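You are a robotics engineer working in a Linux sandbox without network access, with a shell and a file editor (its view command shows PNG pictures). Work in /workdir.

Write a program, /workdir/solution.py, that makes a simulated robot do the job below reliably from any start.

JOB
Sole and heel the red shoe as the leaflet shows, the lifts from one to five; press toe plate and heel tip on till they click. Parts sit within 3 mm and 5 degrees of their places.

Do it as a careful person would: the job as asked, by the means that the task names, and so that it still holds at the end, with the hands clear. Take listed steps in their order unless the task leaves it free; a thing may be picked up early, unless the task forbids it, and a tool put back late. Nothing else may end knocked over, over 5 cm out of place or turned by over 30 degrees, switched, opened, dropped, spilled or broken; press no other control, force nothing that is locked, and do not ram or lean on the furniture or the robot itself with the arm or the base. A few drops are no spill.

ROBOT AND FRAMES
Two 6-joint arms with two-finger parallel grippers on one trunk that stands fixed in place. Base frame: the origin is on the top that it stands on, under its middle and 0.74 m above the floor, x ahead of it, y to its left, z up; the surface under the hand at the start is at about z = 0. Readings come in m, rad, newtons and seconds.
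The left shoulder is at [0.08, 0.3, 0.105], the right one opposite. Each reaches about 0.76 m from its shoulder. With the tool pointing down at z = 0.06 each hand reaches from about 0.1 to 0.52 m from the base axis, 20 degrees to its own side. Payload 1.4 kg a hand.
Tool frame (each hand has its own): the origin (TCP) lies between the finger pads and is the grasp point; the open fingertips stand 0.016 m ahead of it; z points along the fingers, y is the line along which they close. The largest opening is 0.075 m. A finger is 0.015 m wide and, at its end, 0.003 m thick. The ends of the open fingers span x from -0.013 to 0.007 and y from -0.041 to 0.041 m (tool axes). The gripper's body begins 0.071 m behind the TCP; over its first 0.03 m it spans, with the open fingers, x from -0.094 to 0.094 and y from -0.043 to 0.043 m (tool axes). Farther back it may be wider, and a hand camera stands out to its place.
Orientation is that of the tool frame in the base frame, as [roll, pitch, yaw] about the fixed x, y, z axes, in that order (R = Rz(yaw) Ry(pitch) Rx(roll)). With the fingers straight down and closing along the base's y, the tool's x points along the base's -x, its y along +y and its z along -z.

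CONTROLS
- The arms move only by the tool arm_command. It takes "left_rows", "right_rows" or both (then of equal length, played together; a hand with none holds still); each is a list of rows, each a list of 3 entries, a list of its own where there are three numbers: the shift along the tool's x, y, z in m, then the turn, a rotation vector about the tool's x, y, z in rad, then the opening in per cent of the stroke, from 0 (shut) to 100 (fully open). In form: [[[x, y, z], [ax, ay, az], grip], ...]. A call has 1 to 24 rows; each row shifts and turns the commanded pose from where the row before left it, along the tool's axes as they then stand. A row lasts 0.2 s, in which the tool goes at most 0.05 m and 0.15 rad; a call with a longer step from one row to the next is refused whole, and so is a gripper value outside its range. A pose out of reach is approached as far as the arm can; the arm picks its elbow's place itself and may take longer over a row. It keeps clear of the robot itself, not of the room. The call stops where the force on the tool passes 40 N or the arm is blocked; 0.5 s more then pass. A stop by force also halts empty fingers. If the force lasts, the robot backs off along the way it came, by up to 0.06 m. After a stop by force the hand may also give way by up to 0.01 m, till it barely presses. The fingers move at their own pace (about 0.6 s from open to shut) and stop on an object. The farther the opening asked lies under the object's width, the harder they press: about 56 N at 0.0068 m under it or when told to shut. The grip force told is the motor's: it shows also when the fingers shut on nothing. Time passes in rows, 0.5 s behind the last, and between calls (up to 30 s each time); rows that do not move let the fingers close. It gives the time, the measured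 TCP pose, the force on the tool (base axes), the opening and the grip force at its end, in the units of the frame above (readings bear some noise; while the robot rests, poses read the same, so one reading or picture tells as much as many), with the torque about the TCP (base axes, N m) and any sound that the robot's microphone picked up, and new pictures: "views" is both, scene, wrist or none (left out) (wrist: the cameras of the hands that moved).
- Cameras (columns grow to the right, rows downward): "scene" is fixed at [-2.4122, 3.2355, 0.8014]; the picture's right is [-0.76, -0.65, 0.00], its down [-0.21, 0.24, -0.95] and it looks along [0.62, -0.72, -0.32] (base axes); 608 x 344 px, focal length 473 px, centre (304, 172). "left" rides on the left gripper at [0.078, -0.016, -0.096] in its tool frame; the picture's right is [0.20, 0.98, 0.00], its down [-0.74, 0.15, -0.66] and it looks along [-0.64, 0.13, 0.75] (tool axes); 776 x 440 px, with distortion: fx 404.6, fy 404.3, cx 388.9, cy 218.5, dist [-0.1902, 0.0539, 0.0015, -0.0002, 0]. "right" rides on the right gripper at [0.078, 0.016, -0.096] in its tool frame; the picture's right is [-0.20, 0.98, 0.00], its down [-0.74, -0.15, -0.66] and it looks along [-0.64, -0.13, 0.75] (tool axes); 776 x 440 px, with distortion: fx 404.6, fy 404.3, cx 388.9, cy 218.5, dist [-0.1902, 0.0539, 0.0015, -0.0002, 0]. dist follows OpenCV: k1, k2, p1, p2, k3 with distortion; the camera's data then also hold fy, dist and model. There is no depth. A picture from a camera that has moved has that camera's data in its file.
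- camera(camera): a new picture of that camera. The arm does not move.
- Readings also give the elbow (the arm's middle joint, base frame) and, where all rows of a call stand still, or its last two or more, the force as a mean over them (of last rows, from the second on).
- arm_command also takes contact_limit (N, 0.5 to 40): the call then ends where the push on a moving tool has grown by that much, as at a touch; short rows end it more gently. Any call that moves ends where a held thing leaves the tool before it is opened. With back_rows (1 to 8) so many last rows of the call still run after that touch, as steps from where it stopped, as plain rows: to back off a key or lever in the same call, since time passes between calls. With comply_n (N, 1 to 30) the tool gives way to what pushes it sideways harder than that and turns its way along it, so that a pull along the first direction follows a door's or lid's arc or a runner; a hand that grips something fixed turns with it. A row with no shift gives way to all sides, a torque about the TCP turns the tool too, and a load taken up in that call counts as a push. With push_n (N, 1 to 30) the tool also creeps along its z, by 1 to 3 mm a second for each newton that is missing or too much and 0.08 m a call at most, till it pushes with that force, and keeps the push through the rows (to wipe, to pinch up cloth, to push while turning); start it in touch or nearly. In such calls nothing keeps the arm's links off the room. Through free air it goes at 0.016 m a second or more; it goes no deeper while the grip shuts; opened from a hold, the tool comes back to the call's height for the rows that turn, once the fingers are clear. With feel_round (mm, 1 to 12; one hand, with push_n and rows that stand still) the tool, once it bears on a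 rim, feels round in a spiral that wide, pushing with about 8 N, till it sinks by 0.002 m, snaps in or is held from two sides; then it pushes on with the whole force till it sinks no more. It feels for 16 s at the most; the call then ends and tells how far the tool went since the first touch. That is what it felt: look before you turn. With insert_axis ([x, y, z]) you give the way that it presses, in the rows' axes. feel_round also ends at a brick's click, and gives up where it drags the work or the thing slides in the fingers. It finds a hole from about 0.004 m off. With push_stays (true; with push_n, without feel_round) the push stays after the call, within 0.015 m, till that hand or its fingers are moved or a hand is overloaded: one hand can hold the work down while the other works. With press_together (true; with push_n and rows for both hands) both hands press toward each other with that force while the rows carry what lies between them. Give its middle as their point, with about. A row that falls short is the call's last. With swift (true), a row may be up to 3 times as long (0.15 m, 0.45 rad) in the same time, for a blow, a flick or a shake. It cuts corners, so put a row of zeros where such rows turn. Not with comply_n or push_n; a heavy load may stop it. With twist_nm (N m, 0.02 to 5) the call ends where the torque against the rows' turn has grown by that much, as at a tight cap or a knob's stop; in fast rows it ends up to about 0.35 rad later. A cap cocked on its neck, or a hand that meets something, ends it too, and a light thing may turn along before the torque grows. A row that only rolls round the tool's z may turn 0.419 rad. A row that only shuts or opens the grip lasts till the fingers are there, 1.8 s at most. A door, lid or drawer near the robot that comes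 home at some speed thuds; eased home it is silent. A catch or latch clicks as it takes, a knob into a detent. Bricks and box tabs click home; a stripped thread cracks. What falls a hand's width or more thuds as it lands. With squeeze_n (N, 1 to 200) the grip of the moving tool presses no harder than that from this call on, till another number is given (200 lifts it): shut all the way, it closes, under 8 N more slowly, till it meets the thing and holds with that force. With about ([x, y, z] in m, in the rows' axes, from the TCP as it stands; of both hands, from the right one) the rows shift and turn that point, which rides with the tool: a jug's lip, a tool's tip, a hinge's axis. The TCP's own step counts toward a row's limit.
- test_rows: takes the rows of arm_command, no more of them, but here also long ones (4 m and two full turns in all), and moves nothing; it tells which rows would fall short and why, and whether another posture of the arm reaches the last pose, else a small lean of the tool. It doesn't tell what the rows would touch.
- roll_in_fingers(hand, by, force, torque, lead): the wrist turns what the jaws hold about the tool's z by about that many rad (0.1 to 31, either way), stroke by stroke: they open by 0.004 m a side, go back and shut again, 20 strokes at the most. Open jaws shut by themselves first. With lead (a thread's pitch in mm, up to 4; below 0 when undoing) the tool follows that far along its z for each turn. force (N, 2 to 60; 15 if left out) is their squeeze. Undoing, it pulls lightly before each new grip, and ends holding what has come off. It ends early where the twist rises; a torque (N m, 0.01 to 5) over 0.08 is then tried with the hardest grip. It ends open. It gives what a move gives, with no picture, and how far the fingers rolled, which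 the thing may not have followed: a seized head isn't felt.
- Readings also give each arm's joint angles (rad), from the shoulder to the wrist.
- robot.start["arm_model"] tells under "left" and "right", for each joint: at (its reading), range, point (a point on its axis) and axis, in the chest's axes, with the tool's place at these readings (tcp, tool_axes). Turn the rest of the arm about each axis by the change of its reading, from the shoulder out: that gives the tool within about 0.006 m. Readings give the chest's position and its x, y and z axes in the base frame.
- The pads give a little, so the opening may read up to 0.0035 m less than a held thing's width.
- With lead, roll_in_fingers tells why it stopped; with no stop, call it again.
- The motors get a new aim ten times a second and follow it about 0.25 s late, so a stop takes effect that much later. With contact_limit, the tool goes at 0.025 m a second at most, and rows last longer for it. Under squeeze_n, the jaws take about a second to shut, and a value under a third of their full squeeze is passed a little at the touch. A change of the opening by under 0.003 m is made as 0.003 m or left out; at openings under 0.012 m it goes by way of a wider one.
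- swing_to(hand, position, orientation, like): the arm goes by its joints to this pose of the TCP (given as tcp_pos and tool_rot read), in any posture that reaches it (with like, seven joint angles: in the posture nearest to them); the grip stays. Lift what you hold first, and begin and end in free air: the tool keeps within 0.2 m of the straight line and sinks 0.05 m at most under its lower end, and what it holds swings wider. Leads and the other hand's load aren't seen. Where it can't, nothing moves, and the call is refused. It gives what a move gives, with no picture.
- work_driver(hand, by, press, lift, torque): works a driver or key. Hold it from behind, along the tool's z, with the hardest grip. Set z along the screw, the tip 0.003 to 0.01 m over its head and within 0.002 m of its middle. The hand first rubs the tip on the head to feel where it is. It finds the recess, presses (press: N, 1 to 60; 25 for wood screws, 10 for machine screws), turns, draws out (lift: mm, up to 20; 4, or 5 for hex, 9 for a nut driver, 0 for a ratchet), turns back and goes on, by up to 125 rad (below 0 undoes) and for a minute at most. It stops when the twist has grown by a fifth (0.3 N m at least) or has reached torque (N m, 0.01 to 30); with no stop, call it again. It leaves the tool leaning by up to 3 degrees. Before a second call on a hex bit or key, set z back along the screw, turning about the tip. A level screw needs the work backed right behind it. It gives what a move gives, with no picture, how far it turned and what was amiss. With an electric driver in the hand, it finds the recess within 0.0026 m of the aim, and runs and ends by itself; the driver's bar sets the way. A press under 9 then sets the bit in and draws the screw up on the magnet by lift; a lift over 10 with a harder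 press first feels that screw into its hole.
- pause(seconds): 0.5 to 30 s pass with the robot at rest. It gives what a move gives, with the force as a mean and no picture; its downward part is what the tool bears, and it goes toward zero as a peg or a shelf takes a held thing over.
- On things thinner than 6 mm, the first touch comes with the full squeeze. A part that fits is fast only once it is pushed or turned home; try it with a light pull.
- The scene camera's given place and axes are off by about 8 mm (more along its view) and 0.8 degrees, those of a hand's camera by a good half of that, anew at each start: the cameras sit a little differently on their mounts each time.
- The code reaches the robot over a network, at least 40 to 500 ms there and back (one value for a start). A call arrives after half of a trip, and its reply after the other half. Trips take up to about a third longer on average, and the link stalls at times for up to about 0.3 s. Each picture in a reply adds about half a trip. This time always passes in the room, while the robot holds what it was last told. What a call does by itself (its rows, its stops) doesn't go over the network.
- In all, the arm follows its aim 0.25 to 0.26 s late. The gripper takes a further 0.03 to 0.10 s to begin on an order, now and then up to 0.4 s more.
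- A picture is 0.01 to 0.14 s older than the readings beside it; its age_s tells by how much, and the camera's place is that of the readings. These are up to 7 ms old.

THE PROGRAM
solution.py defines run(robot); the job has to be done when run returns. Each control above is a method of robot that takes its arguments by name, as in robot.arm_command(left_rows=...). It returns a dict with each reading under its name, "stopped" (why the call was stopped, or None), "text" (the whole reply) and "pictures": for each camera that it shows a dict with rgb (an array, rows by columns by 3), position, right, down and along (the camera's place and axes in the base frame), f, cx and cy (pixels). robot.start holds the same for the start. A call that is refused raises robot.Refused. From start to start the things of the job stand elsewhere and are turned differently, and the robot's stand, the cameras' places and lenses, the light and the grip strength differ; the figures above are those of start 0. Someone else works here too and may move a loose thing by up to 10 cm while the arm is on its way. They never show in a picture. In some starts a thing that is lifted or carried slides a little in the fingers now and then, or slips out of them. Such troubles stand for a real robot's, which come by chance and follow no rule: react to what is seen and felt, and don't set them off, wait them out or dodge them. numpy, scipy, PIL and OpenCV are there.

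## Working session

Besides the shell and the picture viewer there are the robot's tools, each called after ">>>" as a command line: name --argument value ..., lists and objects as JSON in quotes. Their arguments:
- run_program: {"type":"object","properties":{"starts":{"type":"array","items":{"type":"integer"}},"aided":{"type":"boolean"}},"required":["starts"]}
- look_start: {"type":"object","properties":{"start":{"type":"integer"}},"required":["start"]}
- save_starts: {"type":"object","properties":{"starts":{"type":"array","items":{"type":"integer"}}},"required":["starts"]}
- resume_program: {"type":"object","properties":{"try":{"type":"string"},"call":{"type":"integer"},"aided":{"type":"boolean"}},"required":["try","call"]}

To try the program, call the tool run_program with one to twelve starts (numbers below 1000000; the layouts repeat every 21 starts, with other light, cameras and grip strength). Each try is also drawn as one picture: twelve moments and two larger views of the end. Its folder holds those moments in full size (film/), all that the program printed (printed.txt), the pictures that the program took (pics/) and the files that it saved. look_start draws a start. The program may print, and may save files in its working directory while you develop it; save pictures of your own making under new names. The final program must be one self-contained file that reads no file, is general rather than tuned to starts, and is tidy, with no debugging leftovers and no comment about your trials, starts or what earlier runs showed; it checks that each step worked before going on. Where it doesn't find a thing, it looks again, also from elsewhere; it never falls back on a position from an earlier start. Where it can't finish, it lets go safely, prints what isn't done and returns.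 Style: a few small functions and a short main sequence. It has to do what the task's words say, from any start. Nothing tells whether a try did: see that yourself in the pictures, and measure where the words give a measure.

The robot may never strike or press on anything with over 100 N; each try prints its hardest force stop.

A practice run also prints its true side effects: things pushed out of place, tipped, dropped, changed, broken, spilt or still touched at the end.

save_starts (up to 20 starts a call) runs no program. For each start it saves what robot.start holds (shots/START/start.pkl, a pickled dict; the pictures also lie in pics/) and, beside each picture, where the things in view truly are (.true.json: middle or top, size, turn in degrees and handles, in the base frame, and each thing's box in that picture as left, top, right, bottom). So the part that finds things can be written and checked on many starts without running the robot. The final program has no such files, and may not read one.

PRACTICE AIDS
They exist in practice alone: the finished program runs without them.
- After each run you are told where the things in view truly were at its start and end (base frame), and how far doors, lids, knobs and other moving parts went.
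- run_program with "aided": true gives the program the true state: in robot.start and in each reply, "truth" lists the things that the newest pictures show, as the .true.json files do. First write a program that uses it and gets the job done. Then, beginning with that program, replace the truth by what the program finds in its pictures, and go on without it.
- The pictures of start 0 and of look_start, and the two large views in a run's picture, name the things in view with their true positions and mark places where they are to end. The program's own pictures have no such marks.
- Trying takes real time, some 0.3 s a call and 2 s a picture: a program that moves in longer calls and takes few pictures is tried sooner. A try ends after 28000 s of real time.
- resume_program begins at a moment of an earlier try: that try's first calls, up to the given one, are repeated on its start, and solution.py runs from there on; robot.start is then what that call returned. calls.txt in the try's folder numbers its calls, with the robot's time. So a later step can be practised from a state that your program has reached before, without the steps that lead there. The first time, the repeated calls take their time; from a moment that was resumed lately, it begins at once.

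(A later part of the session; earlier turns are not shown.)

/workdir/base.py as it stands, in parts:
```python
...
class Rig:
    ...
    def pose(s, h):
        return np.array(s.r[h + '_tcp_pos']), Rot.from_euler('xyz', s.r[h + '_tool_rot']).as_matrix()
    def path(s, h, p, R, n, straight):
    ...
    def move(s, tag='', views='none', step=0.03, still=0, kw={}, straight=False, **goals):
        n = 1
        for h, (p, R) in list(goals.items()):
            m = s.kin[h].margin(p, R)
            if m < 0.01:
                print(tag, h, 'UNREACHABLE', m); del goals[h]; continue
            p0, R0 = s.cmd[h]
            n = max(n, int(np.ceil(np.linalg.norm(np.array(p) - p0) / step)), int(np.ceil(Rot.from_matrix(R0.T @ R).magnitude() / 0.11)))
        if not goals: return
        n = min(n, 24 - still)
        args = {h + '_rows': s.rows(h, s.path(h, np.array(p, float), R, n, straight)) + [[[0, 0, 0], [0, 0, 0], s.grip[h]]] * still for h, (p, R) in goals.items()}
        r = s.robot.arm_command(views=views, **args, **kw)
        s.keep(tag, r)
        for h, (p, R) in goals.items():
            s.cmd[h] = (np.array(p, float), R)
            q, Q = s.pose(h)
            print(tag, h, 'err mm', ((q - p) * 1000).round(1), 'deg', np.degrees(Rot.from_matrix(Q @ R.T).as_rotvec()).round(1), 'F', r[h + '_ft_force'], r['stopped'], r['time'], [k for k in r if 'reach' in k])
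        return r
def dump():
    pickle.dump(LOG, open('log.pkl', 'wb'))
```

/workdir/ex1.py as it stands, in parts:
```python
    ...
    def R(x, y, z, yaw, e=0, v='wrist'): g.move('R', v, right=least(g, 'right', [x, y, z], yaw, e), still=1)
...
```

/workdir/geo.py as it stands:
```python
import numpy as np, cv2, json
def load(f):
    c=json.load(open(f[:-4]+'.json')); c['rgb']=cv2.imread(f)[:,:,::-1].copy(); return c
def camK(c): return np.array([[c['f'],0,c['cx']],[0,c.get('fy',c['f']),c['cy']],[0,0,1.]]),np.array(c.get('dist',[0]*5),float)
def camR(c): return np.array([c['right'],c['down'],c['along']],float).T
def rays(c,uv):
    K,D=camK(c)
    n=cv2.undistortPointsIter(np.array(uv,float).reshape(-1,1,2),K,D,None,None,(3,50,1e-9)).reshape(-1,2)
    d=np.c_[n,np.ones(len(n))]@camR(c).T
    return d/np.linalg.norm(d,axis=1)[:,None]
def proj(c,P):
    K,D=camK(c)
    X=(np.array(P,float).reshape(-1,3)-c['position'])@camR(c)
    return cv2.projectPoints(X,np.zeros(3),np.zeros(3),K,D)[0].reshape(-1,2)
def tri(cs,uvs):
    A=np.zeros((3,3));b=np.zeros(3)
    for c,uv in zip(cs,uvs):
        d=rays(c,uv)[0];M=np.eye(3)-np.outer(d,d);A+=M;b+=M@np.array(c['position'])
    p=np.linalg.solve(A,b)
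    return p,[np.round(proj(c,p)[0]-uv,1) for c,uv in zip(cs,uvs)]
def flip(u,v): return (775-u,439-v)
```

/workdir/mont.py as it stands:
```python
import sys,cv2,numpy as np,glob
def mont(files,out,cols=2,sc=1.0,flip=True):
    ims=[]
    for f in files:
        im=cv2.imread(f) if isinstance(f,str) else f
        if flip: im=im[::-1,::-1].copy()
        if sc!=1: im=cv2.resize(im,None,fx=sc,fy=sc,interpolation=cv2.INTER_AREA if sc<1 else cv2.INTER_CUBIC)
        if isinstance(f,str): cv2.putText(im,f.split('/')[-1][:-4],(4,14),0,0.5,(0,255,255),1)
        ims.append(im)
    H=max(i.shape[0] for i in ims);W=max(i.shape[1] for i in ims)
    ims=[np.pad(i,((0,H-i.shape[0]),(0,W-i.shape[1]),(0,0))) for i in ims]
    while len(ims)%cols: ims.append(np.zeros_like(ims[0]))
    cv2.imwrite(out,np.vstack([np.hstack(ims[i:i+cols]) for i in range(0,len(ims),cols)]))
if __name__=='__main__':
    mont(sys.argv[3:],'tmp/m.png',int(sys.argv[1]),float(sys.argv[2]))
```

>>> run_program --starts '[3,12,8]' --aided true

```text
start 3: the program ran to its end; ended at 97 s after 46 calls; force stops 0; side effects: none; picture: runs/005_start3/film.png
truly, at the start (base frame, m): cork filler middle [0.256, 0.359, 0.022], turned -111.0 degrees; leather sole middle [0.376, 0.371, 0.04], turned -111.0 degrees; heel lift middle [0.319, -0.195, 0.023], turned -122.0 degrees; heel lift middle [0.294, -0.072, 0.023], turned -122.0 degrees; heel lift middle [0.439, -0.162, 0.023], turned -122.0 degrees; heel lift middle [0.366, -0.119, 0.023], turned -122.0 degrees; rubber heel tip middle [0.389, -0.242, 0.023], turned -122.0 degrees; parts board middle [0.321, 0.392, 0.027], turned -111.0 degrees; leaflet middle [0.599, 0.28, 0.133], turned -89.0 degrees; parts board middle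 [0.341, -0.159, 0.01], turned -122.0 degrees
truly, at the end (base frame, m): shank middle [0.293, 0.459, 0.039], turned -111.0 degrees; cork filler middle [0.256, 0.359, 0.022], turned -111.0 degrees; leather sole middle [0.376, 0.371, 0.04], turned -111.0 degrees; heel lift middle [0.319, -0.195, 0.023], turned -122.0 degrees; heel lift middle [0.294, -0.072, 0.023], turned -122.0 degrees; heel lift middle [0.439, -0.162, 0.023], turned -122.0 degrees; heel lift middle [0.245, -0.152, 0.023], turned -122.0 degrees; heel lift middle [0.366, -0.119, 0.023], turned -122.0 degrees; toe plate middle [0.235, 0.303, 0.022], turned -111.0 degrees; rubber heel tip middle [0.389, -0.242, 0.023], turned -122.0 degrees; parts board middle [0.321, 0.392, 0.027], turned -111.0 degrees; parts board middle [0.341, -0.159, 0.01], turned -122.0 degrees; leaflet middle [0.599, 0.28, 0.133], turned -89.0 degrees; knurled nut middle [0.215, 0.79, 0.007], turned -180.0 degrees
5 -0.1  0.4] F [1.9, 0.0, 2.2] None 32.8 []
L left err mm [-0.9 -1.4 -1.6] deg [-0.   0.3  0.1] F [1.5, -2.3, 1.5] None 34.6 []
L left err mm [ 0.7 -1.3  0.2] deg [-0.2  0.1  0. ] F [0.4, -1.0, -1.7] None 35.9 []
L left err mm [-2.5  1.4 -0.2] deg [ 0.3  0.1 -0.3] F [-2.4, -0.8, -3.1] None 38.2 []
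L left err mm [-2.9  0.6  0.9] deg [ 0.5 -0.1  0.3] F [3.4, -0.1, 1.8] None 39.6 []
L left err mm [-2.  -0.7  0.3] deg [-0.1 -0.  -0.3] F [-5.3, -0.9, -1.5] None 41.1 []
L left err mm [ 1.3 -1.  -1. ] deg [ 0.1 -0.4  0.3] F [-4.7, -2.1, -2.2] None 42.4 []
L left err mm [-2.1 -2.7  1.3] deg [-0.2  0.5  0.2] F [3.2, 1.8, 1.0] None 44.0 []
L left err mm [-1.2 -0.7 -1. ] deg [-0.5 -0.1 -0. ] F [1.7, 1.5, 0.8] None 45.7 []
L left err mm [-2.1 -0.8  0.7] deg [0.1 0.3 0.2] F [0.1, -1.4, -0.9] None 48.6 []
L left err mm [-1.  -1.9 -1.1] deg [-0.5  0.1  0.2] F [-1.6, -1.8, -1.4] None 50.8 []
L left err mm [-0.7  0.1 -0.6] deg [ 0.2 -0.1 -0.3] F [-3.1, -0.5, -2.2] None 52.3 []
L left err mm [-1.2  0.5 -0.1] deg [-0.2 -0.1 -0.4] F [1.3, 1.0, 0.2] None 57.4 []
L left err mm [-0.7 -1.1  0.6] deg [-0.  -0.1 -0.4] F [-4.5, -1.7, -1.5] None 59.2 []
L left err mm [ 0.1 -1.   0. ] deg [-0.1  0.3  0.3] F [2.8, 1.6, 2.1] None 63.1 []
R right err mm [ 0.6  2.7 -1.9] deg [0.3 0.3 0.1] F [3.0, 1.6, 1.4] None 65.1 []
R right err mm [ 0.7  0.9 -0.2] deg [ 0.4 -0.2  0.2] F [-4.4, -3.3, -1.1] None 66.8 []
R right err mm [-0.8 -0.6 -1.5] deg [-0.4 -0.2 -0.4] F [-4.5, -1.5, -0.8] None 68.2 []
R right err mm [ 1.1 -0.3  1. ] deg [-0.3 -0.3 -0.2] F [-5.3, -1.6, -1.4] None 69.7 []
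R right err mm [-0.2 -0.9 -0.9] deg [-0.3 -0.1 -0.3] F [4.4, 1.4, 1.1] None 72.0 []
R right err mm [-0.1 -0.3 -0.6] deg [-0.3 -0.2 -0.5] F [-4.5, -2.1, -0.7] None 74.2 []
R right err mm [ 1.   1.7 -0.1] deg [-0.1 -0.2  0.7] F [3.2, 3.0, 0.3] None 75.9 []
R right err mm [-1.1  0.7  1.5] deg [0.  0.1 0.4] F [3.6, 1.5, 1.5] None 81.0 []
R right err mm [ 0.3 -0.2 -0.9] deg [-0.4 -0.2 -0.4] F [3.0, 1.2, 1.6] None 85.0 []
R right err mm [-2.  -0.8  0. ] deg [-0.1  0.5  0.3] F [-0.4, -0.7, -2.3] None 86.5 []
R right err mm [-1.3 -0.2 -0.3] deg [ 0.2  0.1 -0.5] F [-2.3, -2.1, -2.7] None 88.4 []
R right err mm [-0.5  0.2  0.8] deg [-0.2  0.1  0.1] F [2.9, 4.6, 4.1] None 90.1 []
R right err mm [ 0.5  0.2 -2.1] deg [-0.4 -0.2  0.2] F [3.7, 4.0, 3.4] None 92.2 []
R right err mm [1.3 1.2 0.1] deg [ 0.1 -0.3  0.3] F [-2.9, -5.1, -3.9] None 94.2 []
R right err mm [ 0.3  3.6 -0.9] deg [-0.   0.1 -0.1] F [1.9, 0.8, -0.3] None 96.7 []

start 12: the program crashed; ended at 55 s after 26 calls; force stops 0; side effects: none; picture: runs/005_start12/film.png
truly, at the start (base frame, m): shank middle [0.244, 0.487, 0.039], turned -100.0 degrees; leather sole middle [0.342, 0.417, 0.04], turned -100.0 degrees; heel lift middle [0.436, -0.186, 0.023], turned -72.0 degrees; heel lift middle [0.328, -0.125, 0.023], turned -72.0 degrees; heel lift middle [0.49, -0.074, 0.023], turned -72.0 degrees; heel lift middle [0.356, -0.214, 0.023], turned -72.0 degrees; heel lift middle [0.409, -0.101, 0.023], turned -72.0 degrees; toe plate middle [0.217, 0.323, 0.022], turned -100.0 degrees; rubber heel tip middle [0.518, -0.164, 0.023], turned -72.0 degrees; leaflet middle [0.558, 0.222, 0.133], turned -96.0 degrees; parts board middle [0.284, 0.427, 0.027], turned -100.0 degrees; parts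 board middle [0.424, -0.147, 0.01], turned -72.0 degrees
truly, at the end (base frame, m): shank middle [0.244, 0.487, 0.039], turned -100.0 degrees; cork filler middle [0.227, 0.382, 0.022], turned -100.0 degrees; leather sole middle [0.342, 0.417, 0.04], turned -100.0 degrees; heel lift middle [0.436, -0.186, 0.023], turned -72.0 degrees; heel lift middle [0.328, -0.125, 0.023], turned -72.0 degrees; heel lift middle [0.49, -0.074, 0.023], turned -72.0 degrees; heel lift middle [0.356, -0.214, 0.023], turned -72.0 degrees; heel lift middle [0.409, -0.101, 0.023], turned -72.0 degrees; toe plate middle [0.217, 0.323, 0.022], turned -100.0 degrees; rubber heel tip middle [0.518, -0.164, 0.023], turned -72.0 degrees; parts board middle [0.284, 0.427, 0.027], turned -100.0 degrees; parts board middle [0.424, -0.147, 0.01], turned -72.0 degrees; lock cover middle [0.305, 0.82, 0.012], turned -90.0 degrees; leaflet middle [0.558, 0.222, 0.133], turned -96.0 degrees
-0.3] deg [ 0.2  0.  -0.2] F [1.4, -0.2, 0.6] None 11.1 []
L left err mm [-1.  -0.8 -1. ] deg [-0.1  0.2  0.3] F [3.0, -1.5, 2.3] None 13.6 []
L left err mm [-0.1 -0.1 -0.7] deg [-0.2 -0.2  0.4] F [-2.9, 0.0, -2.6] None 15.7 []
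L left err mm [-1.3  0.1 -1.4] deg [-0.1  0.2  0.2] F [3.0, -1.0, 2.5] None 17.6 []
L left err mm [-0.4 -0.9  0.7] deg [-0.2 -0.3 -0.2] F [-3.0, 2.4, -2.6] None 19.4 []
L left err mm [-1.2  0.1 -0.6] deg [ 0.1  0.1 -0.1] F [-3.7, 2.5, -3.9] None 21.1 []
L left err mm [ 0.3 -0.4 -0.5] deg [ 0.3  0.  -0. ] F [-0.5, 0.2, -1.2] None 23.9 []
L left err mm [-0.1 -1.1 -0.4] deg [ 0.1 -0.  -0.3] F [3.3, -2.2, 2.2] None 27.4 []
L left err mm [-0.3 -0.4  0.3] deg [ 0.2 -0.1 -0.2] F [0.0, 0.0, 1.4] None 29.3 []
L left err mm [ 1.6  0.6 -0.2] deg [ 0.3  0.1 -0. ] F [2.4, -0.6, 1.4] None 31.0 []
L left err mm [0.1 0.5 0. ] deg [ 0.2 -0.   0.4] F [2.0, -1.0, 1.0] None 34.5 []
L left err mm [-0.4 -1.9  0.3] deg [-0.2 -0.1  0.2] F [0.1, 0.4, 1.4] None 36.4 []
L left err mm [-1.7  0.9 -1.7] deg [0.2 0.6 0.2] F [2.0, -0.3, 1.9] None 38.5 []
L left err mm [-1.1 -0.2 -1. ] deg [0.1 0.2 0. ] F [0.7, 0.2, -2.0] None 40.0 []
L left err mm [-0.4  0.6  0.1] deg [ 0.1 -0.1  0.1] F [-1.6, -1.2, -4.0] None 42.5 []
L left err mm [-0.4  0.9  0.3] deg [0.4 0.  0.1] F [0.3, -0.4, 2.0] None 44.2 []
L left err mm [0.8 1.5 0.5] deg [ 0.1 -0.4 -0.1] F [-4.0, -0.9, -0.6] None 45.9 []
L left err mm [-1.2  0.  -0.3] deg [-0.4  0.1  0.3] F [-4.3, -2.5, -1.5] None 47.4 []
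L left err mm [-0.4 -0.4 -0.2] deg [ 0.   0.6 -0. ] F [3.1, 1.6, 1.3] None 49.3 []
L left err mm [-1.4 -0.6 -0.7] deg [-0.5  0.1 -0.1] F [2.0, 2.0, -0.2] None 51.2 []
L left err mm [-0.6  1.  -0.4] deg [0.3 0.2 0.1] F [-0.3, -1.7, -1.2] None 54.3 []
Traceback (most recent call last):
  File "solution.py", line 101, in run
    L(bl[0] + dx, bl[1] + dy, z, yaw)
    ~^^^^^^^^^^^^^^^^^^^^^^^^^^^^^^^^
  File "solution.py", line 92, in L
    def L(x, y, z, yaw, e=0, v='wrist'): g.move('L', v, left=least(g, 'left', [x, y, z], yaw, e), still=1)
                                         ~~~~~~^^^^^^^^^^^^^^^^^^^^^^^^^^^^^^^^^^^^^^^^^^^^^^^^^^^^^^^^^^^
  File "solution.py", line 66, in move
    for h, (p, R) in list(goals.items()):
           ^^^^^^
TypeError: cannot unpack non-iterable NoneType object

start 8: the program crashed; ended at 48 s after 26 calls; force stops 0; side effects: none; picture: runs/005_start8/film.png
truly, at the start (base frame, m): shank middle [0.316, 0.48, 0.039], turned -95.0 degrees; cork filler middle [0.308, 0.374, 0.022], turned -95.0 degrees; leather sole middle [0.42, 0.419, 0.04], turned -95.0 degrees; heel lift middle [0.36, -0.153, 0.023], turned -78.0 degrees; heel lift middle [0.425, -0.047, 0.023], turned -78.0 degrees; rubber heel tip middle [0.444, -0.139, 0.023], turned -78.0 degrees; parts board middle [0.361, 0.424, 0.027], turned -95.0 degrees; leaflet middle [0.61, 0.225, 0.133], turned -88.0 degrees; parts board middle [0.351, -0.112, 0.01], turned -78.0 degrees
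truly, at the end (base frame, m): shank middle [0.316, 0.48, 0.039], turned -95.0 degrees; cork filler middle [0.308, 0.374, 0.022], turned -95.0 degrees; leather sole middle [0.42, 0.419, 0.04], turned -95.0 degrees; heel lift middle [0.36, -0.153, 0.023], turned -78.0 degrees; heel lift middle [0.258, -0.081, 0.023], turned -78.0 degrees; heel lift middle [0.425, -0.047, 0.023], turned -78.0 degrees; heel lift middle [0.277, -0.172, 0.023], turned -78.0 degrees; toe plate middle [0.303, 0.314, 0.022], turned -95.0 degrees; rubber heel tip middle [0.444, -0.139, 0.023], turned -78.0 degrees; parts board middle [0.361, 0.424, 0.027], turned -95.0 degrees; parts board middle [0.351, -0.112, 0.01], turned -78.0 degrees; lock cover middle [0.305, 0.82, 0.012], turned -90.0 degrees; rusty latch middle [0.395, 0.82, 0.009], turned -95.0 degrees; leaflet middle [0.61, 0.225, 0.133], turned -88.0 degrees
 deg [ 0.3  0.1 -0.2] F [3.4, -1.6, 2.3] None 9.7 []
L left err mm [-0.8 -0.3 -0.1] deg [-0.1  0.2  0.3] F [3.0, -0.6, 2.8] None 11.9 []
L left err mm [-0.6 -0.9  0.3] deg [-0.1  0.1 -0. ] F [0.7, -0.7, 1.1] None 13.8 []
L left err mm [-2.1 -1.  -0.3] deg [-0.1  0.3  0.5] F [3.5, -1.0, 2.1] None 15.4 []
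L left err mm [-1.  -0.7 -0.4] deg [-0.2  0.1 -0.3] F [0.9, -0.6, 2.0] None 16.9 []
L left err mm [-1.8  0.   0.1] deg [ 0.1  0.2 -0.5] F [-2.1, 2.4, -4.1] None 18.4 []
L left err mm [-0.8  1.6 -0.5] deg [ 0.4 -0.3 -0.4] F [-1.3, 2.3, -2.2] None 21.0 []
L left err mm [ 0.4 -0.1 -1. ] deg [ 0.3 -0.3 -0.3] F [1.9, -1.2, 2.2] None 24.2 []
L left err mm [-1.4  0.  -1. ] deg [ 0.3 -0.1 -0.5] F [-2.8, 0.9, -1.4] None 25.8 []
L left err mm [ 1.2 -0.9  0.5] deg [ 0.4 -0.2 -0.1] F [2.3, 0.0, 1.7] None 27.3 []
L left err mm [ 0.7  0.6 -0.9] deg [0.2 0.1 0.3] F [1.3, -1.3, 1.2] None 30.5 []
L left err mm [-0.4 -1.1  0.9] deg [-0.4  0.2  0.4] F [0.8, -0.1, 1.9] None 32.2 []
L left err mm [-1.4  0.4 -0.6] deg [0.2 0.4 0.3] F [1.0, -0.8, 1.1] None 34.0 []
L left err mm [-0.2 -0.2 -0.6] deg [-0.   0.1  0.2] F [0.6, -1.3, 0.8] None 35.3 []
L left err mm [-0.4  0.1 -0.3] deg [ 0.5 -0.1  0. ] F [-2.5, -1.4, -3.2] None 37.5 []
L left err mm [-1.4 -1.  -0.7] deg [0.1 0.1 0.2] F [-0.2, -0.9, 1.7] None 38.7 []
L left err mm [ 0.4  0.4 -0.3] deg [ 0.2 -0.6 -0.3] F [-5.2, -2.8, -1.6] None 40.2 []
L left err mm [ 0.2 -0.8 -0.1] deg [ 0.1 -0.4  0.3] F [-4.5, -2.1, -2.3] None 41.4 []
L left err mm [-1.3 -0.5 -0.6] deg [0.1 0.3 0.1] F [-2.6, -2.3, -1.9] None 43.1 []
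L left err mm [-0.3 -0.7 -0.9] deg [-0.3  0.1 -0.2] F [-0.2, -0.2, -1.3] None 44.7 []
L left err mm [-1.4 -0.9 -0.6] deg [0.2 0.2 0.1] F [2.2, 1.8, 1.1] None 47.5 []
Traceback (most recent call last):
  File "solution.py", line 101, in run
    L(bl[0] + dx, bl[1] + dy, z, yaw)
    ~^^^^^^^^^^^^^^^^^^^^^^^^^^^^^^^^
  File "solution.py", line 92, in L
    def L(x, y, z, yaw, e=0, v='wrist'): g.move('L', v, left=least(g, 'left', [x, y, z], yaw, e), still=1)
                                         ~~~~~~^^^^^^^^^^^^^^^^^^^^^^^^^^^^^^^^^^^^^^^^^^^^^^^^^^^^^^^^^^^
  File "solution.py", line 66, in move
    for h, (p, R) in list(goals.items()):
           ^^^^^^
TypeError: cannot unpack non-iterable NoneType object
```

```bash
cd /workdir; F=($(ls runs/005_start3/pics/*_left.png)); python3 mont.py 3 0.66 ${F[@]:1:18}; cp tmp/m.png tmp/m1.png; python3 mont.py 3 0.66 ${F[@]:19:12} $(ls runs/005_start12/pics/*_left.png | sed -n '2,4p') $(ls runs/005_start8/pics/*_left.png | sed -n '2,4p'); ls runs/005_start3/pics/*.png | xargs -n1 basename | tr '\n' ' '
```

```text
000_left.png 000_right.png 000_scene.png 002_left.png 003_left.png 005_left.png 006_left.png 007_left.png 008_left.png 010_left.png 011_left.png 012_left.png 014_left.png 015_left.png 016_left.png 018_left.png 019_left.png 020_left.png 022_left.png 023_left.png 024_left.png 025_left.png 027_left.png 028_left.png 029_left.png 030_left.png 032_left.png 033_left.png 034_left.png 036_left.png 037_left.png 039_left.png 042_right.png 043_right.png 044_right.png 046_right.png 047_right.png 048_right.png 050_right.png 051_right.png 053_right.png 054_right.png 056_right.png 057_right.png 058_right.png 060_right.png 061_right.png 
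```

View /workdir/tmp/m1.png

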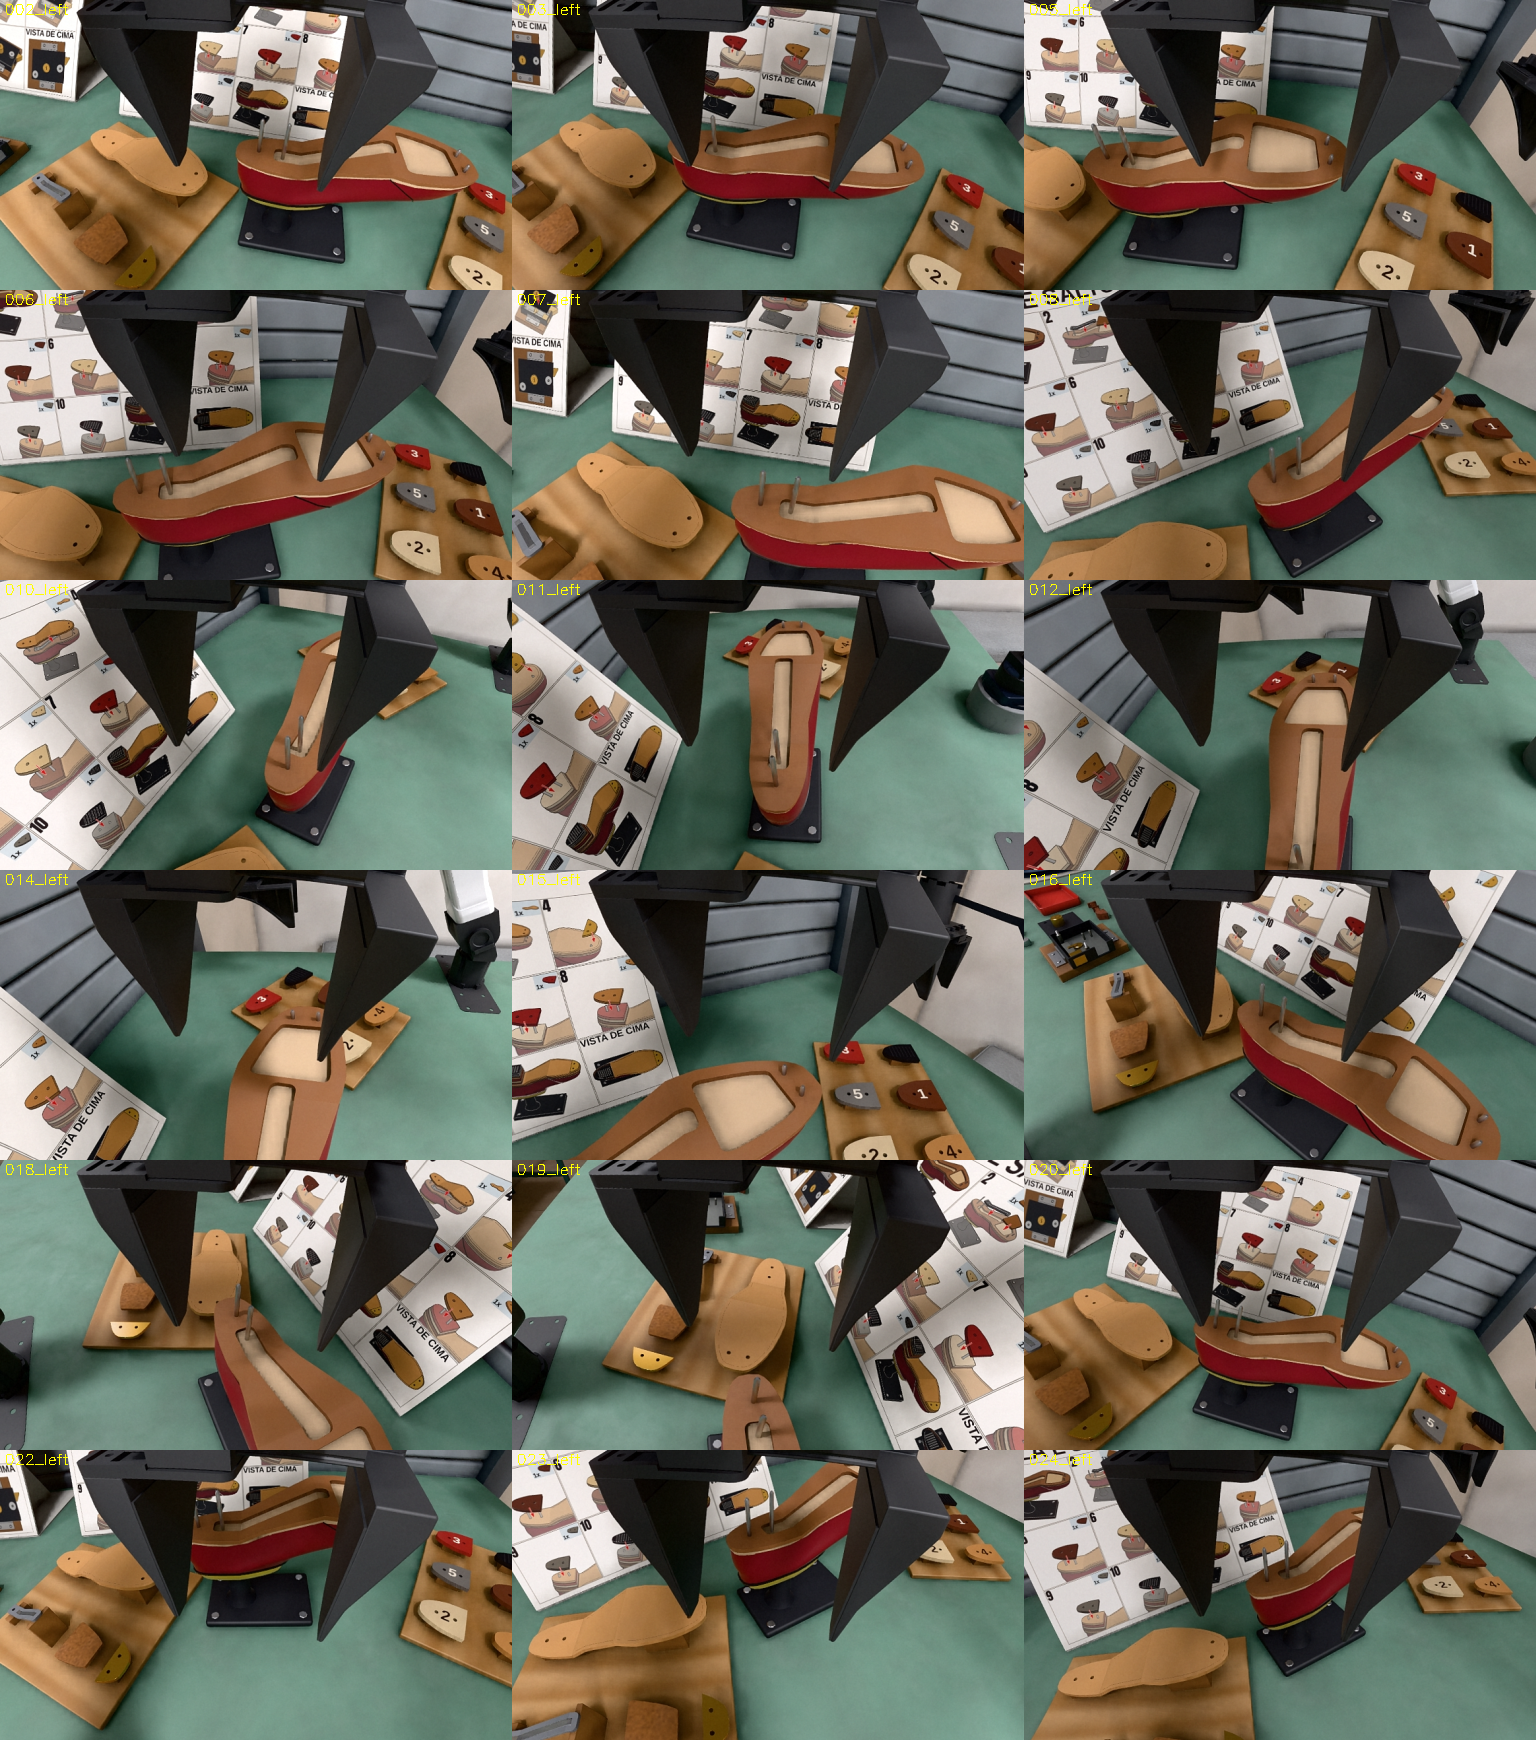

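View /workdir/tmp/m.png

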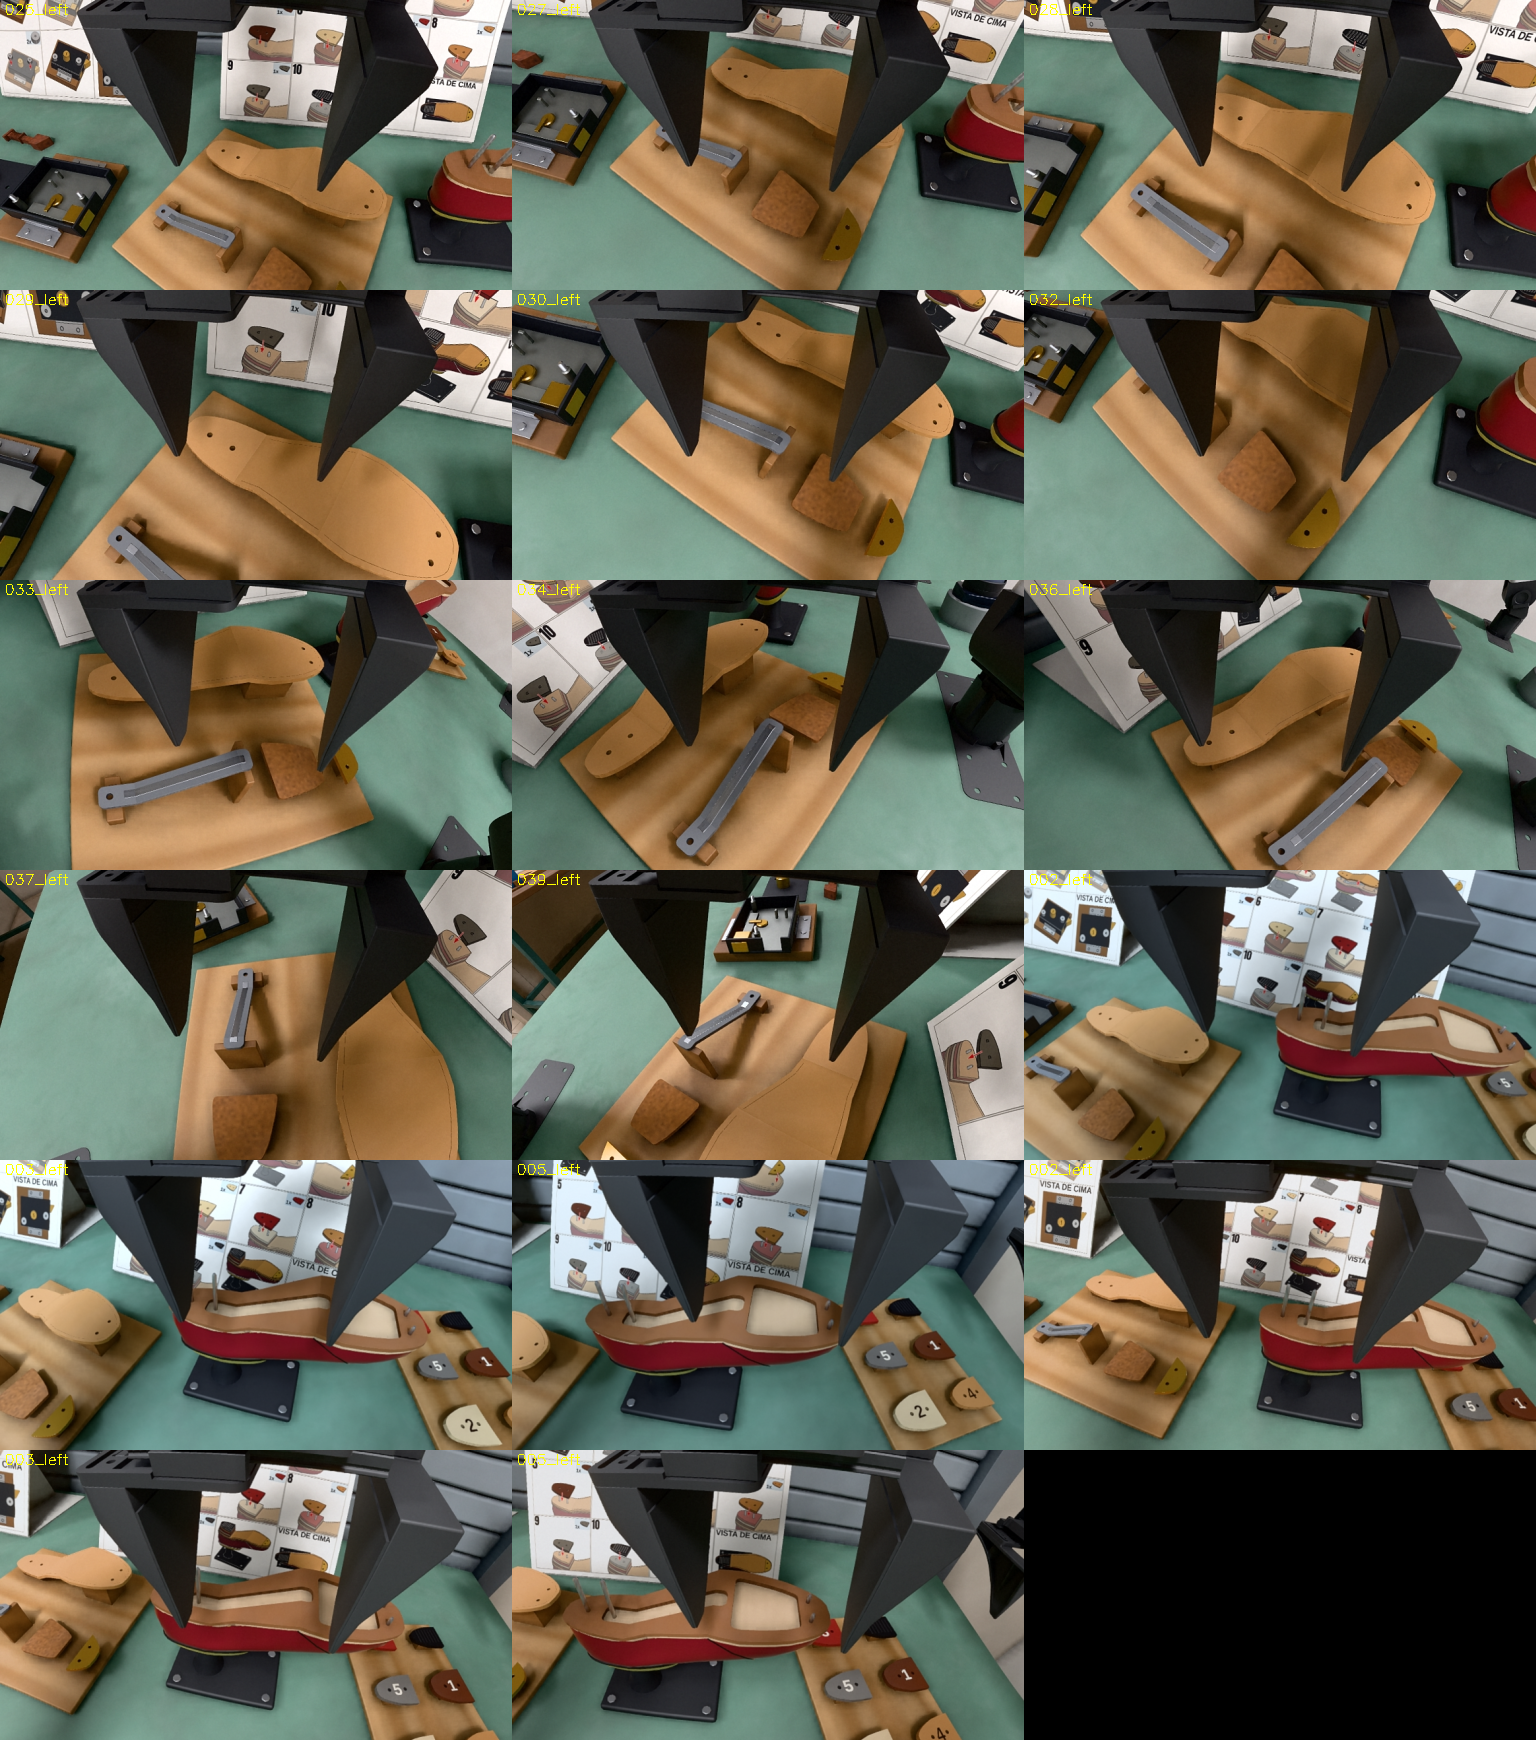

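```bash
cd /workdir; cat > sfm.py <<'EOF'
import sys,pickle,numpy as np,cv2
from scipy.spatial.transform import Rotation as Rot
from scipy.sparse import lil_matrix,coo_matrix
import scipy.sparse as sp, scipy.sparse.linalg as spl
from geo import *
np.set_printoptions(precision=4,suppress=True,linewidth=200)
def frames(run,hands=('left','right')):
    L=pickle.load(open(run+'/log.pkl','rb'));out=[]
    for t,r in L:
        for h in hands:
            if h in r.get('pictures',{}):
                c=dict(r['pictures'][h]);c['hand']=h;c['q']=np.array(r[h+'_joint angles'])[[0,1,3,4,5,6]]
                c['tcp']=np.array(r[h+'_tcp_pos']);c['Rt']=Rot.from_euler('xyz',r[h+'_tool_rot']).as_matrix();c['F']=r[h+'_ft_force'];c['tq']=r[h+'_wrist_torque'];c['tag']=t
                out.append(c)
    return out,L[0][1]
def project(X,R,t,k):
    Y=np.einsum('nji,nj->ni',R,X-t);x=Y[:,0]/Y[:,2];y=Y[:,1]/Y[:,2];r=x*x+y*y
    g=1+k[:,4]*r+k[:,5]*r*r;p1,p2=k[:,6],k[:,7]
    return np.c_[k[:,0]*(x*g+2*p1*x*y+p2*(r+2*x*x))+k[:,2],k[:,1]*(y*g+p1*(r+2*y*y)+2*p2*x*y)+k[:,3]]
def tracks(F):
    sift=cv2.SIFT_create(contrastThreshold=0.015);feat=[]
    for h in ('left','right'):
        G=[cv2.cvtColor(c['rgb'],7) for c in F if c['hand']==h]
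        if not G: continue
        m=cv2.dilate((np.percentile(np.array(G),85,axis=0)<85).astype(np.uint8),np.ones((13,13)))
        for c in F:
            if c['hand']==h: c['mask']=255*(1-m)
    for c in F:
        kp,d=sift.detectAndCompute(cv2.cvtColor(c['rgb'],7),c['mask'])
        keep=[i for i,k in enumerate(kp) if k.size<9]
        uv=np.array([kp[i].pt for i in keep])-0.25;d=d[keep];d=np.sqrt(d/d.sum(1,keepdims=True))
        feat.append((uv,d,rays(c,uv)))
    par={}
    def find(a):
        while par.setdefault(a,a)!=a: par[a]=par[par[a]];a=par[a]
        return a
    for i in range(len(F)):
        for j in range(i):
            S=feat[i][1]@feat[j][1].T
            b=np.array(F[i]['position'])-F[j]['position']
            n=np.cross(feat[i][2],b);n/=np.linalg.norm(n,axis=1)[:,None]
            S=np.where(np.abs(n@feat[j][2].T)<0.07+0.006/np.linalg.norm(b),S,0)
            a=S.argmax(1);s=np.sort(S,1)[:,-2:];d=np.sqrt(np.maximum(2-2*s,0))
            ok=np.where((d[:,1]<0.75*d[:,0])&(S.argmax(0)[a]==np.arange(len(a)))&(d[:,1]<.45))[0]
            if len(ok)<15: continue
            ni=feat[i][2][ok]@camR(F[i]);nj=feat[j][2][a[ok]]@camR(F[j])
            E,inl=cv2.findEssentialMat(ni[:,:2]/ni[:,2:],nj[:,:2]/nj[:,2:],np.eye(3),cv2.RANSAC,0.999,1.0/400)
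            if inl is None or inl.sum()<14: continue
            for k in ok[inl.ravel()>0]: par[find((i,k))]=find((j,a[k]))
    T={}
    for a in list(par): T.setdefault(find(a),[]).append(a)
    T=[t for t in T.values() if len(t)>=3 and len({a for a,_ in t})==len(t)]
    return [[(i,feat[i][0][k]) for i,k in t] for t in T]
def ba(F,T,free_k=True):
    X=np.array([tri([F[i] for i,_ in t],[u for _,u in t])[0] for t in T])
    ok=[all(0.05<(x-F[i]['position'])@F[i]['along']<1.2 for i,_ in t) for x,t in zip(X,T)]
    T=[t for t,o in zip(T,ok) if o];X=X[ok]
    ci=np.array([i for t in T for i,_ in t]);pi=np.array([j for j,t in enumerate(T) for _ in t]);uv=np.array([u for t in T for _,u in t])
    R0=Rot.from_matrix([camR(c) for c in F]).as_matrix();t0=np.array([c['position'] for c in F]);hi=np.array([c['hand']=='right' for c in F]).astype(int)
    k0=np.array([[404.6,404.3,388.9,218.5,-.1902,.0539,.0015,-.0002]]*2);ks=np.array([1,1,1,1,.01,.01,.001,.001])
    C=np.zeros((len(F),6));k=np.zeros((2,8));n=len(ci)
    def res(C,k,X): return (project(X[pi],(Rot.from_rotvec(C[:,3:]).as_matrix()@R0)[ci],(t0+C[:,:3])[ci],(k0+k*ks)[hi[ci]])-uv)
    for it in range(40):
        r=res(C,k,X);sc=max(0.4,12*0.75**it);w=1/np.sqrt(1+(r**2).sum(1)/sc**2)/0.4
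        rows=[];cols=[];vals=[]
        def add(d,col): rows.append(np.arange(2*n));cols.append(np.repeat(col,2));vals.append((d*w[:,None]).ravel())
        for a in range(6): e=np.zeros(6);e[a]=1e-6;add((res(C+e,k,X)-r)/1e-6,ci*6+a)
        o=6*len(F)
        for a in range(8): e=np.zeros(8);e[a]=1e-3;add((res(C,k+e,X)-r)/1e-3,o+hi[ci]*8+a)
        for a in range(3): e=np.zeros(3);e[a]=1e-6;add((res(C,k,X+e)-r)/1e-6,o+16+pi*3+a)
        J=coo_matrix((np.concatenate(vals),(np.concatenate(rows),np.concatenate(cols))),shape=(2*n,o+16+X.size)).tocsr()
        P=np.r_[np.tile([1/.006]*3+[1/.04]*3,len(F)),np.full(16,1/10 if free_k and it>12 else 1e4),np.zeros(X.size)]**2
        H=J.T@J+sp.diags(P+np.r_[np.zeros(o+16),np.full(X.size,1e3)])
        d=spl.spsolve(H.tocsc(),-(J.T@(r*w[:,None]).ravel()+P*np.r_[C.ravel(),k.ravel(),X.ravel()]))
        C+=d[:o].reshape(-1,6);k+=d[o:o+16].reshape(2,8);X+=d[o+16:].reshape(-1,3)
    e=np.linalg.norm(res(C,k,X),axis=1)
    print('pts',len(X),'obs',n,'median err',np.median(e),'inl',(e<1).mean());print(k*ks)
    for i,c in enumerate(F):
        c['tb']=t0[i]+C[i,:3];c['Rb']=Rot.from_rotvec(C[i,3:]).as_matrix()@R0[i];c['kb']=(k0+k*ks)[hi[i]];c['n']=((ci==i)&(e<1)).sum()
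        print(i,c['hand'],c['n'],(C[i,:3]*1000).round(1),np.degrees(C[i,3:]).round(2))
    return X
if __name__=='__main__':
    run=sys.argv[1];F,st=frames(run);T=tracks(F);X=ba(F,T)
    pickle.dump((F,st,T,X),open(run+'/sfm.pkl','wb'))
EOF
python3 -c "
from sfm import *
for s in range(0,20,3):
    d=pickle.load(open(f'shots/{s}/start.pkl','rb'))
    for h in ['left','right']:
        c=d['pictures'][h];R=Rot.from_euler('xyz',d[h+'_tool_rot']).as_matrix()
        print(s,h,R.T@(c['position']-d[h+'_tcp_pos']),R.T@c['along'],R.T@c['right'],d['arm_model'][h]['point'][0])
"; time python3 sfm.py runs/005_start3
```

```text
0 left [ 0.0779 -0.016  -0.0958] [-0.6419  0.1334  0.7551] [ 0.2032  0.9791 -0.0003] [0.06, 0.3, -0.0409]
0 right [ 0.0779  0.0162 -0.096 ] [-0.6419 -0.1331  0.7552] [-0.2024  0.9794  0.0006] [0.06, -0.3, -0.0409]
3 left [ 0.078  -0.0169 -0.0958] [-0.6432  0.1319  0.7543] [ 0.2005  0.9796 -0.0004] [0.06, 0.3, -0.0409]
3 right [ 0.0785  0.0161 -0.0961] [-0.6438 -0.134   0.7533] [-0.2038  0.979  -0.    ] [0.06, -0.3, -0.0409]
6 left [ 0.0781 -0.0159 -0.0955] [-0.6433  0.1343  0.7538] [ 0.2024  0.9793 -0.0019] [0.06, 0.3, -0.0409]
6 right [ 0.0778  0.016  -0.0957] [-0.6425 -0.1316  0.7549] [-0.2032  0.9791 -0.0024] [0.06, -0.3, -0.0409]
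9 left [ 0.0783 -0.0169 -0.0957] [-0.642   0.1326  0.755 ] [0.2026 0.9793 0.0002] [0.06, 0.3, -0.0409]
9 right [ 0.0781  0.0158 -0.0958] [-0.6421 -0.1342  0.7548] [-0.2035  0.9791  0.001 ] [0.06, -0.3, -0.0409]
12 left [ 0.0785 -0.0167 -0.0959] [-0.6408  0.1321  0.7563] [0.2024 0.9793 0.0003] [0.06, 0.3, -0.0409]
12 right [ 0.0785  0.0162 -0.0958] [-0.6412 -0.1345  0.7555] [-0.204   0.9789  0.0012] [0.06, -0.3, -0.0409]
15 left [ 0.0789 -0.0157 -0.0955] [-0.6427  0.1323  0.7547] [0.2037 0.9791 0.002 ] [0.06, 0.3, -0.0409]
15 right [ 0.0786  0.0167 -0.0957] [-0.6436 -0.1345  0.7535] [-0.2023  0.9793  0.002 ] [0.06, -0.3, -0.0409]
18 left [ 0.0778 -0.0163 -0.0958] [-0.642   0.1325  0.7551] [ 0.2017  0.9794 -0.0003] [0.06, 0.3, -0.0409]
18 right [ 0.0778  0.0162 -0.0962] [-0.6419 -0.1344  0.7549] [-0.2042  0.979   0.0008] [0.06, -0.3, -0.0409]
pts 980 obs 4918 median err 0.19761489148811562 inl 0.8493289955266369
[[-0.2822 -0.4881  0.3292  0.4922 -0.0001 -0.      0.0003  0.0003]
 [-0.8509 -0.9851 -1.8009  1.266   0.0004 -0.0008  0.0012 -0.0002]]
0 left 63 [ 0.7 -2.4  6.5] [ 0.39  2.22 -1.17]
1 right 18 [-11.5  -4.    1.6] [ 0.74 -1.47  5.03]
2 left 199 [-2.2  3.8 -5. ] [ 2.63  1.57 -0.88]
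3 left 171 [-0.4  6.1 -4.9] [ 3.48  1.   -0.93]
4 left 120 [ 0.1  8.6 -5.2] [ 4.07  0.54 -0.91]
5 left 144 [-1.4  7.5 -2.2] [ 3.38  1.24 -0.91]
6 left 126 [-3.4  2.6 -1.8] [ 2.24  1.89 -0.95]
7 left 138 [-3.1  4.8 -0.2] [ 2.37  1.95 -0.88]
8 left 92 [-2.2  5.1  1.1] [ 1.74  2.21 -1.13]
9 left 96 [0.4 8.9 0.1] [ 2.26  2.12 -0.94]
10 left 90 [-0.2 11.1 -0.2] [ 3.03  1.33 -1.18]
11 left 73 [ 0.4 12.5  0.9] [ 3.78  1.06 -1.03]
12 left 122 [-0.9 12.7 -2.5] [ 4.11  0.51 -0.8 ]
13 left 108 [-0.2  2.4 -6.7] [ 3.17  1.52 -1.14]
14 left 129 [ 0.2  0.6 -7.5] [ 2.85  1.8  -1.1 ]
15 left 113 [ 1.2 -2.3 -5.8] [ 1.54  2.42 -0.92]
16 left 206 [-2.1  6.4 -9. ] [ 3.52  1.04 -0.56]
17 left 88 [ 3.3  6.2 -4.1] [ 3.52  0.59 -0.81]
18 left 92 [-0.3  4.2  0.4] [ 2.03  1.8  -1.11]
19 left 113 [-2.3  4.9 -2.9] [ 2.31  1.83 -1.05]
20 left 119 [-1.9 -6.5  0.3] [-1.2   2.15 -1.02]
21 left 109 [ 3.7 -6.2  3.3] [-1.53  1.64 -1.17]
22 left 88 [ 3.2 -4.5  6.4] [-1.31  1.84 -0.94]
23 left 47 [ 4.3 -6.7  8.2] [-1.51  1.99 -1.19]
24 left 56 [ 7.1 -6.2  5.1] [-2.39  1.34 -1.16]
25 left 44 [ 7.6 -4.1  7.2] [-1.25  1.76 -1.06]
26 left 28 [ 4.2 -4.3  0.4] [-1.97  1.42 -1.1 ]
27 left 46 [ 3.8 -5.  -8.6] [-2.45  2.1  -1.13]
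28 left 12 [ 0.1 -3.2 -3.9] [-2.42  1.29 -0.75]
29 left 35 [ 6.9 -8.2  4.5] [-1.83  1.64 -1.14]
30 left 31 [ 6.  -7.3  2.4] [-1.45  1.89 -1.01]
31 right 115 [-11.4  -3.7  -0.9] [-0.41 -1.43  5.01]
32 right 52 [-6.2 -1.5  3.2] [ 0.85 -0.93  4.61]
33 right 44 [-8.2 -2.4  4.3] [ 0.41 -1.22  4.81]
34 right 38 [-7.3 -3.9  4.9] [ 0.11 -1.23  4.94]
35 right 56 [ 2.6 -3.5  3.4] [ 0.33 -1.17  4.59]
36 right 39 [10.1  1.4  5.8] [ 0.12 -1.07  4.68]
37 right 26 [11.1  1.7  2.1] [ 0.72 -0.99  4.54]
38 right 25 [-13.6   3.4   4.6] [ 0.84 -1.17  4.88]
39 right 54 [ 2.3 -2.9  1.5] [-0.58 -1.32  4.7 ]
40 right 150 [-0.6 -4.5  0.2] [-1.74 -1.8   4.77]
41 right 104 [ 3.3 -1.   3.5] [-2.25 -2.28  4.74]
42 right 149 [ 3.6 -2.   2.9] [-2.58 -2.74  4.55]
43 right 124 [-0.3 -6.4 -4.2] [-2.34 -2.73  4.61]
44 right 118 [-4.9 -8.2 -9.5] [-1.99 -3.08  4.64]
45 right 167 [-1.1 -3.8  0.2] [-1.78 -1.82  4.9 ]
real	0m49.263s
user	0m55.418s
sys	0m1.953s
```

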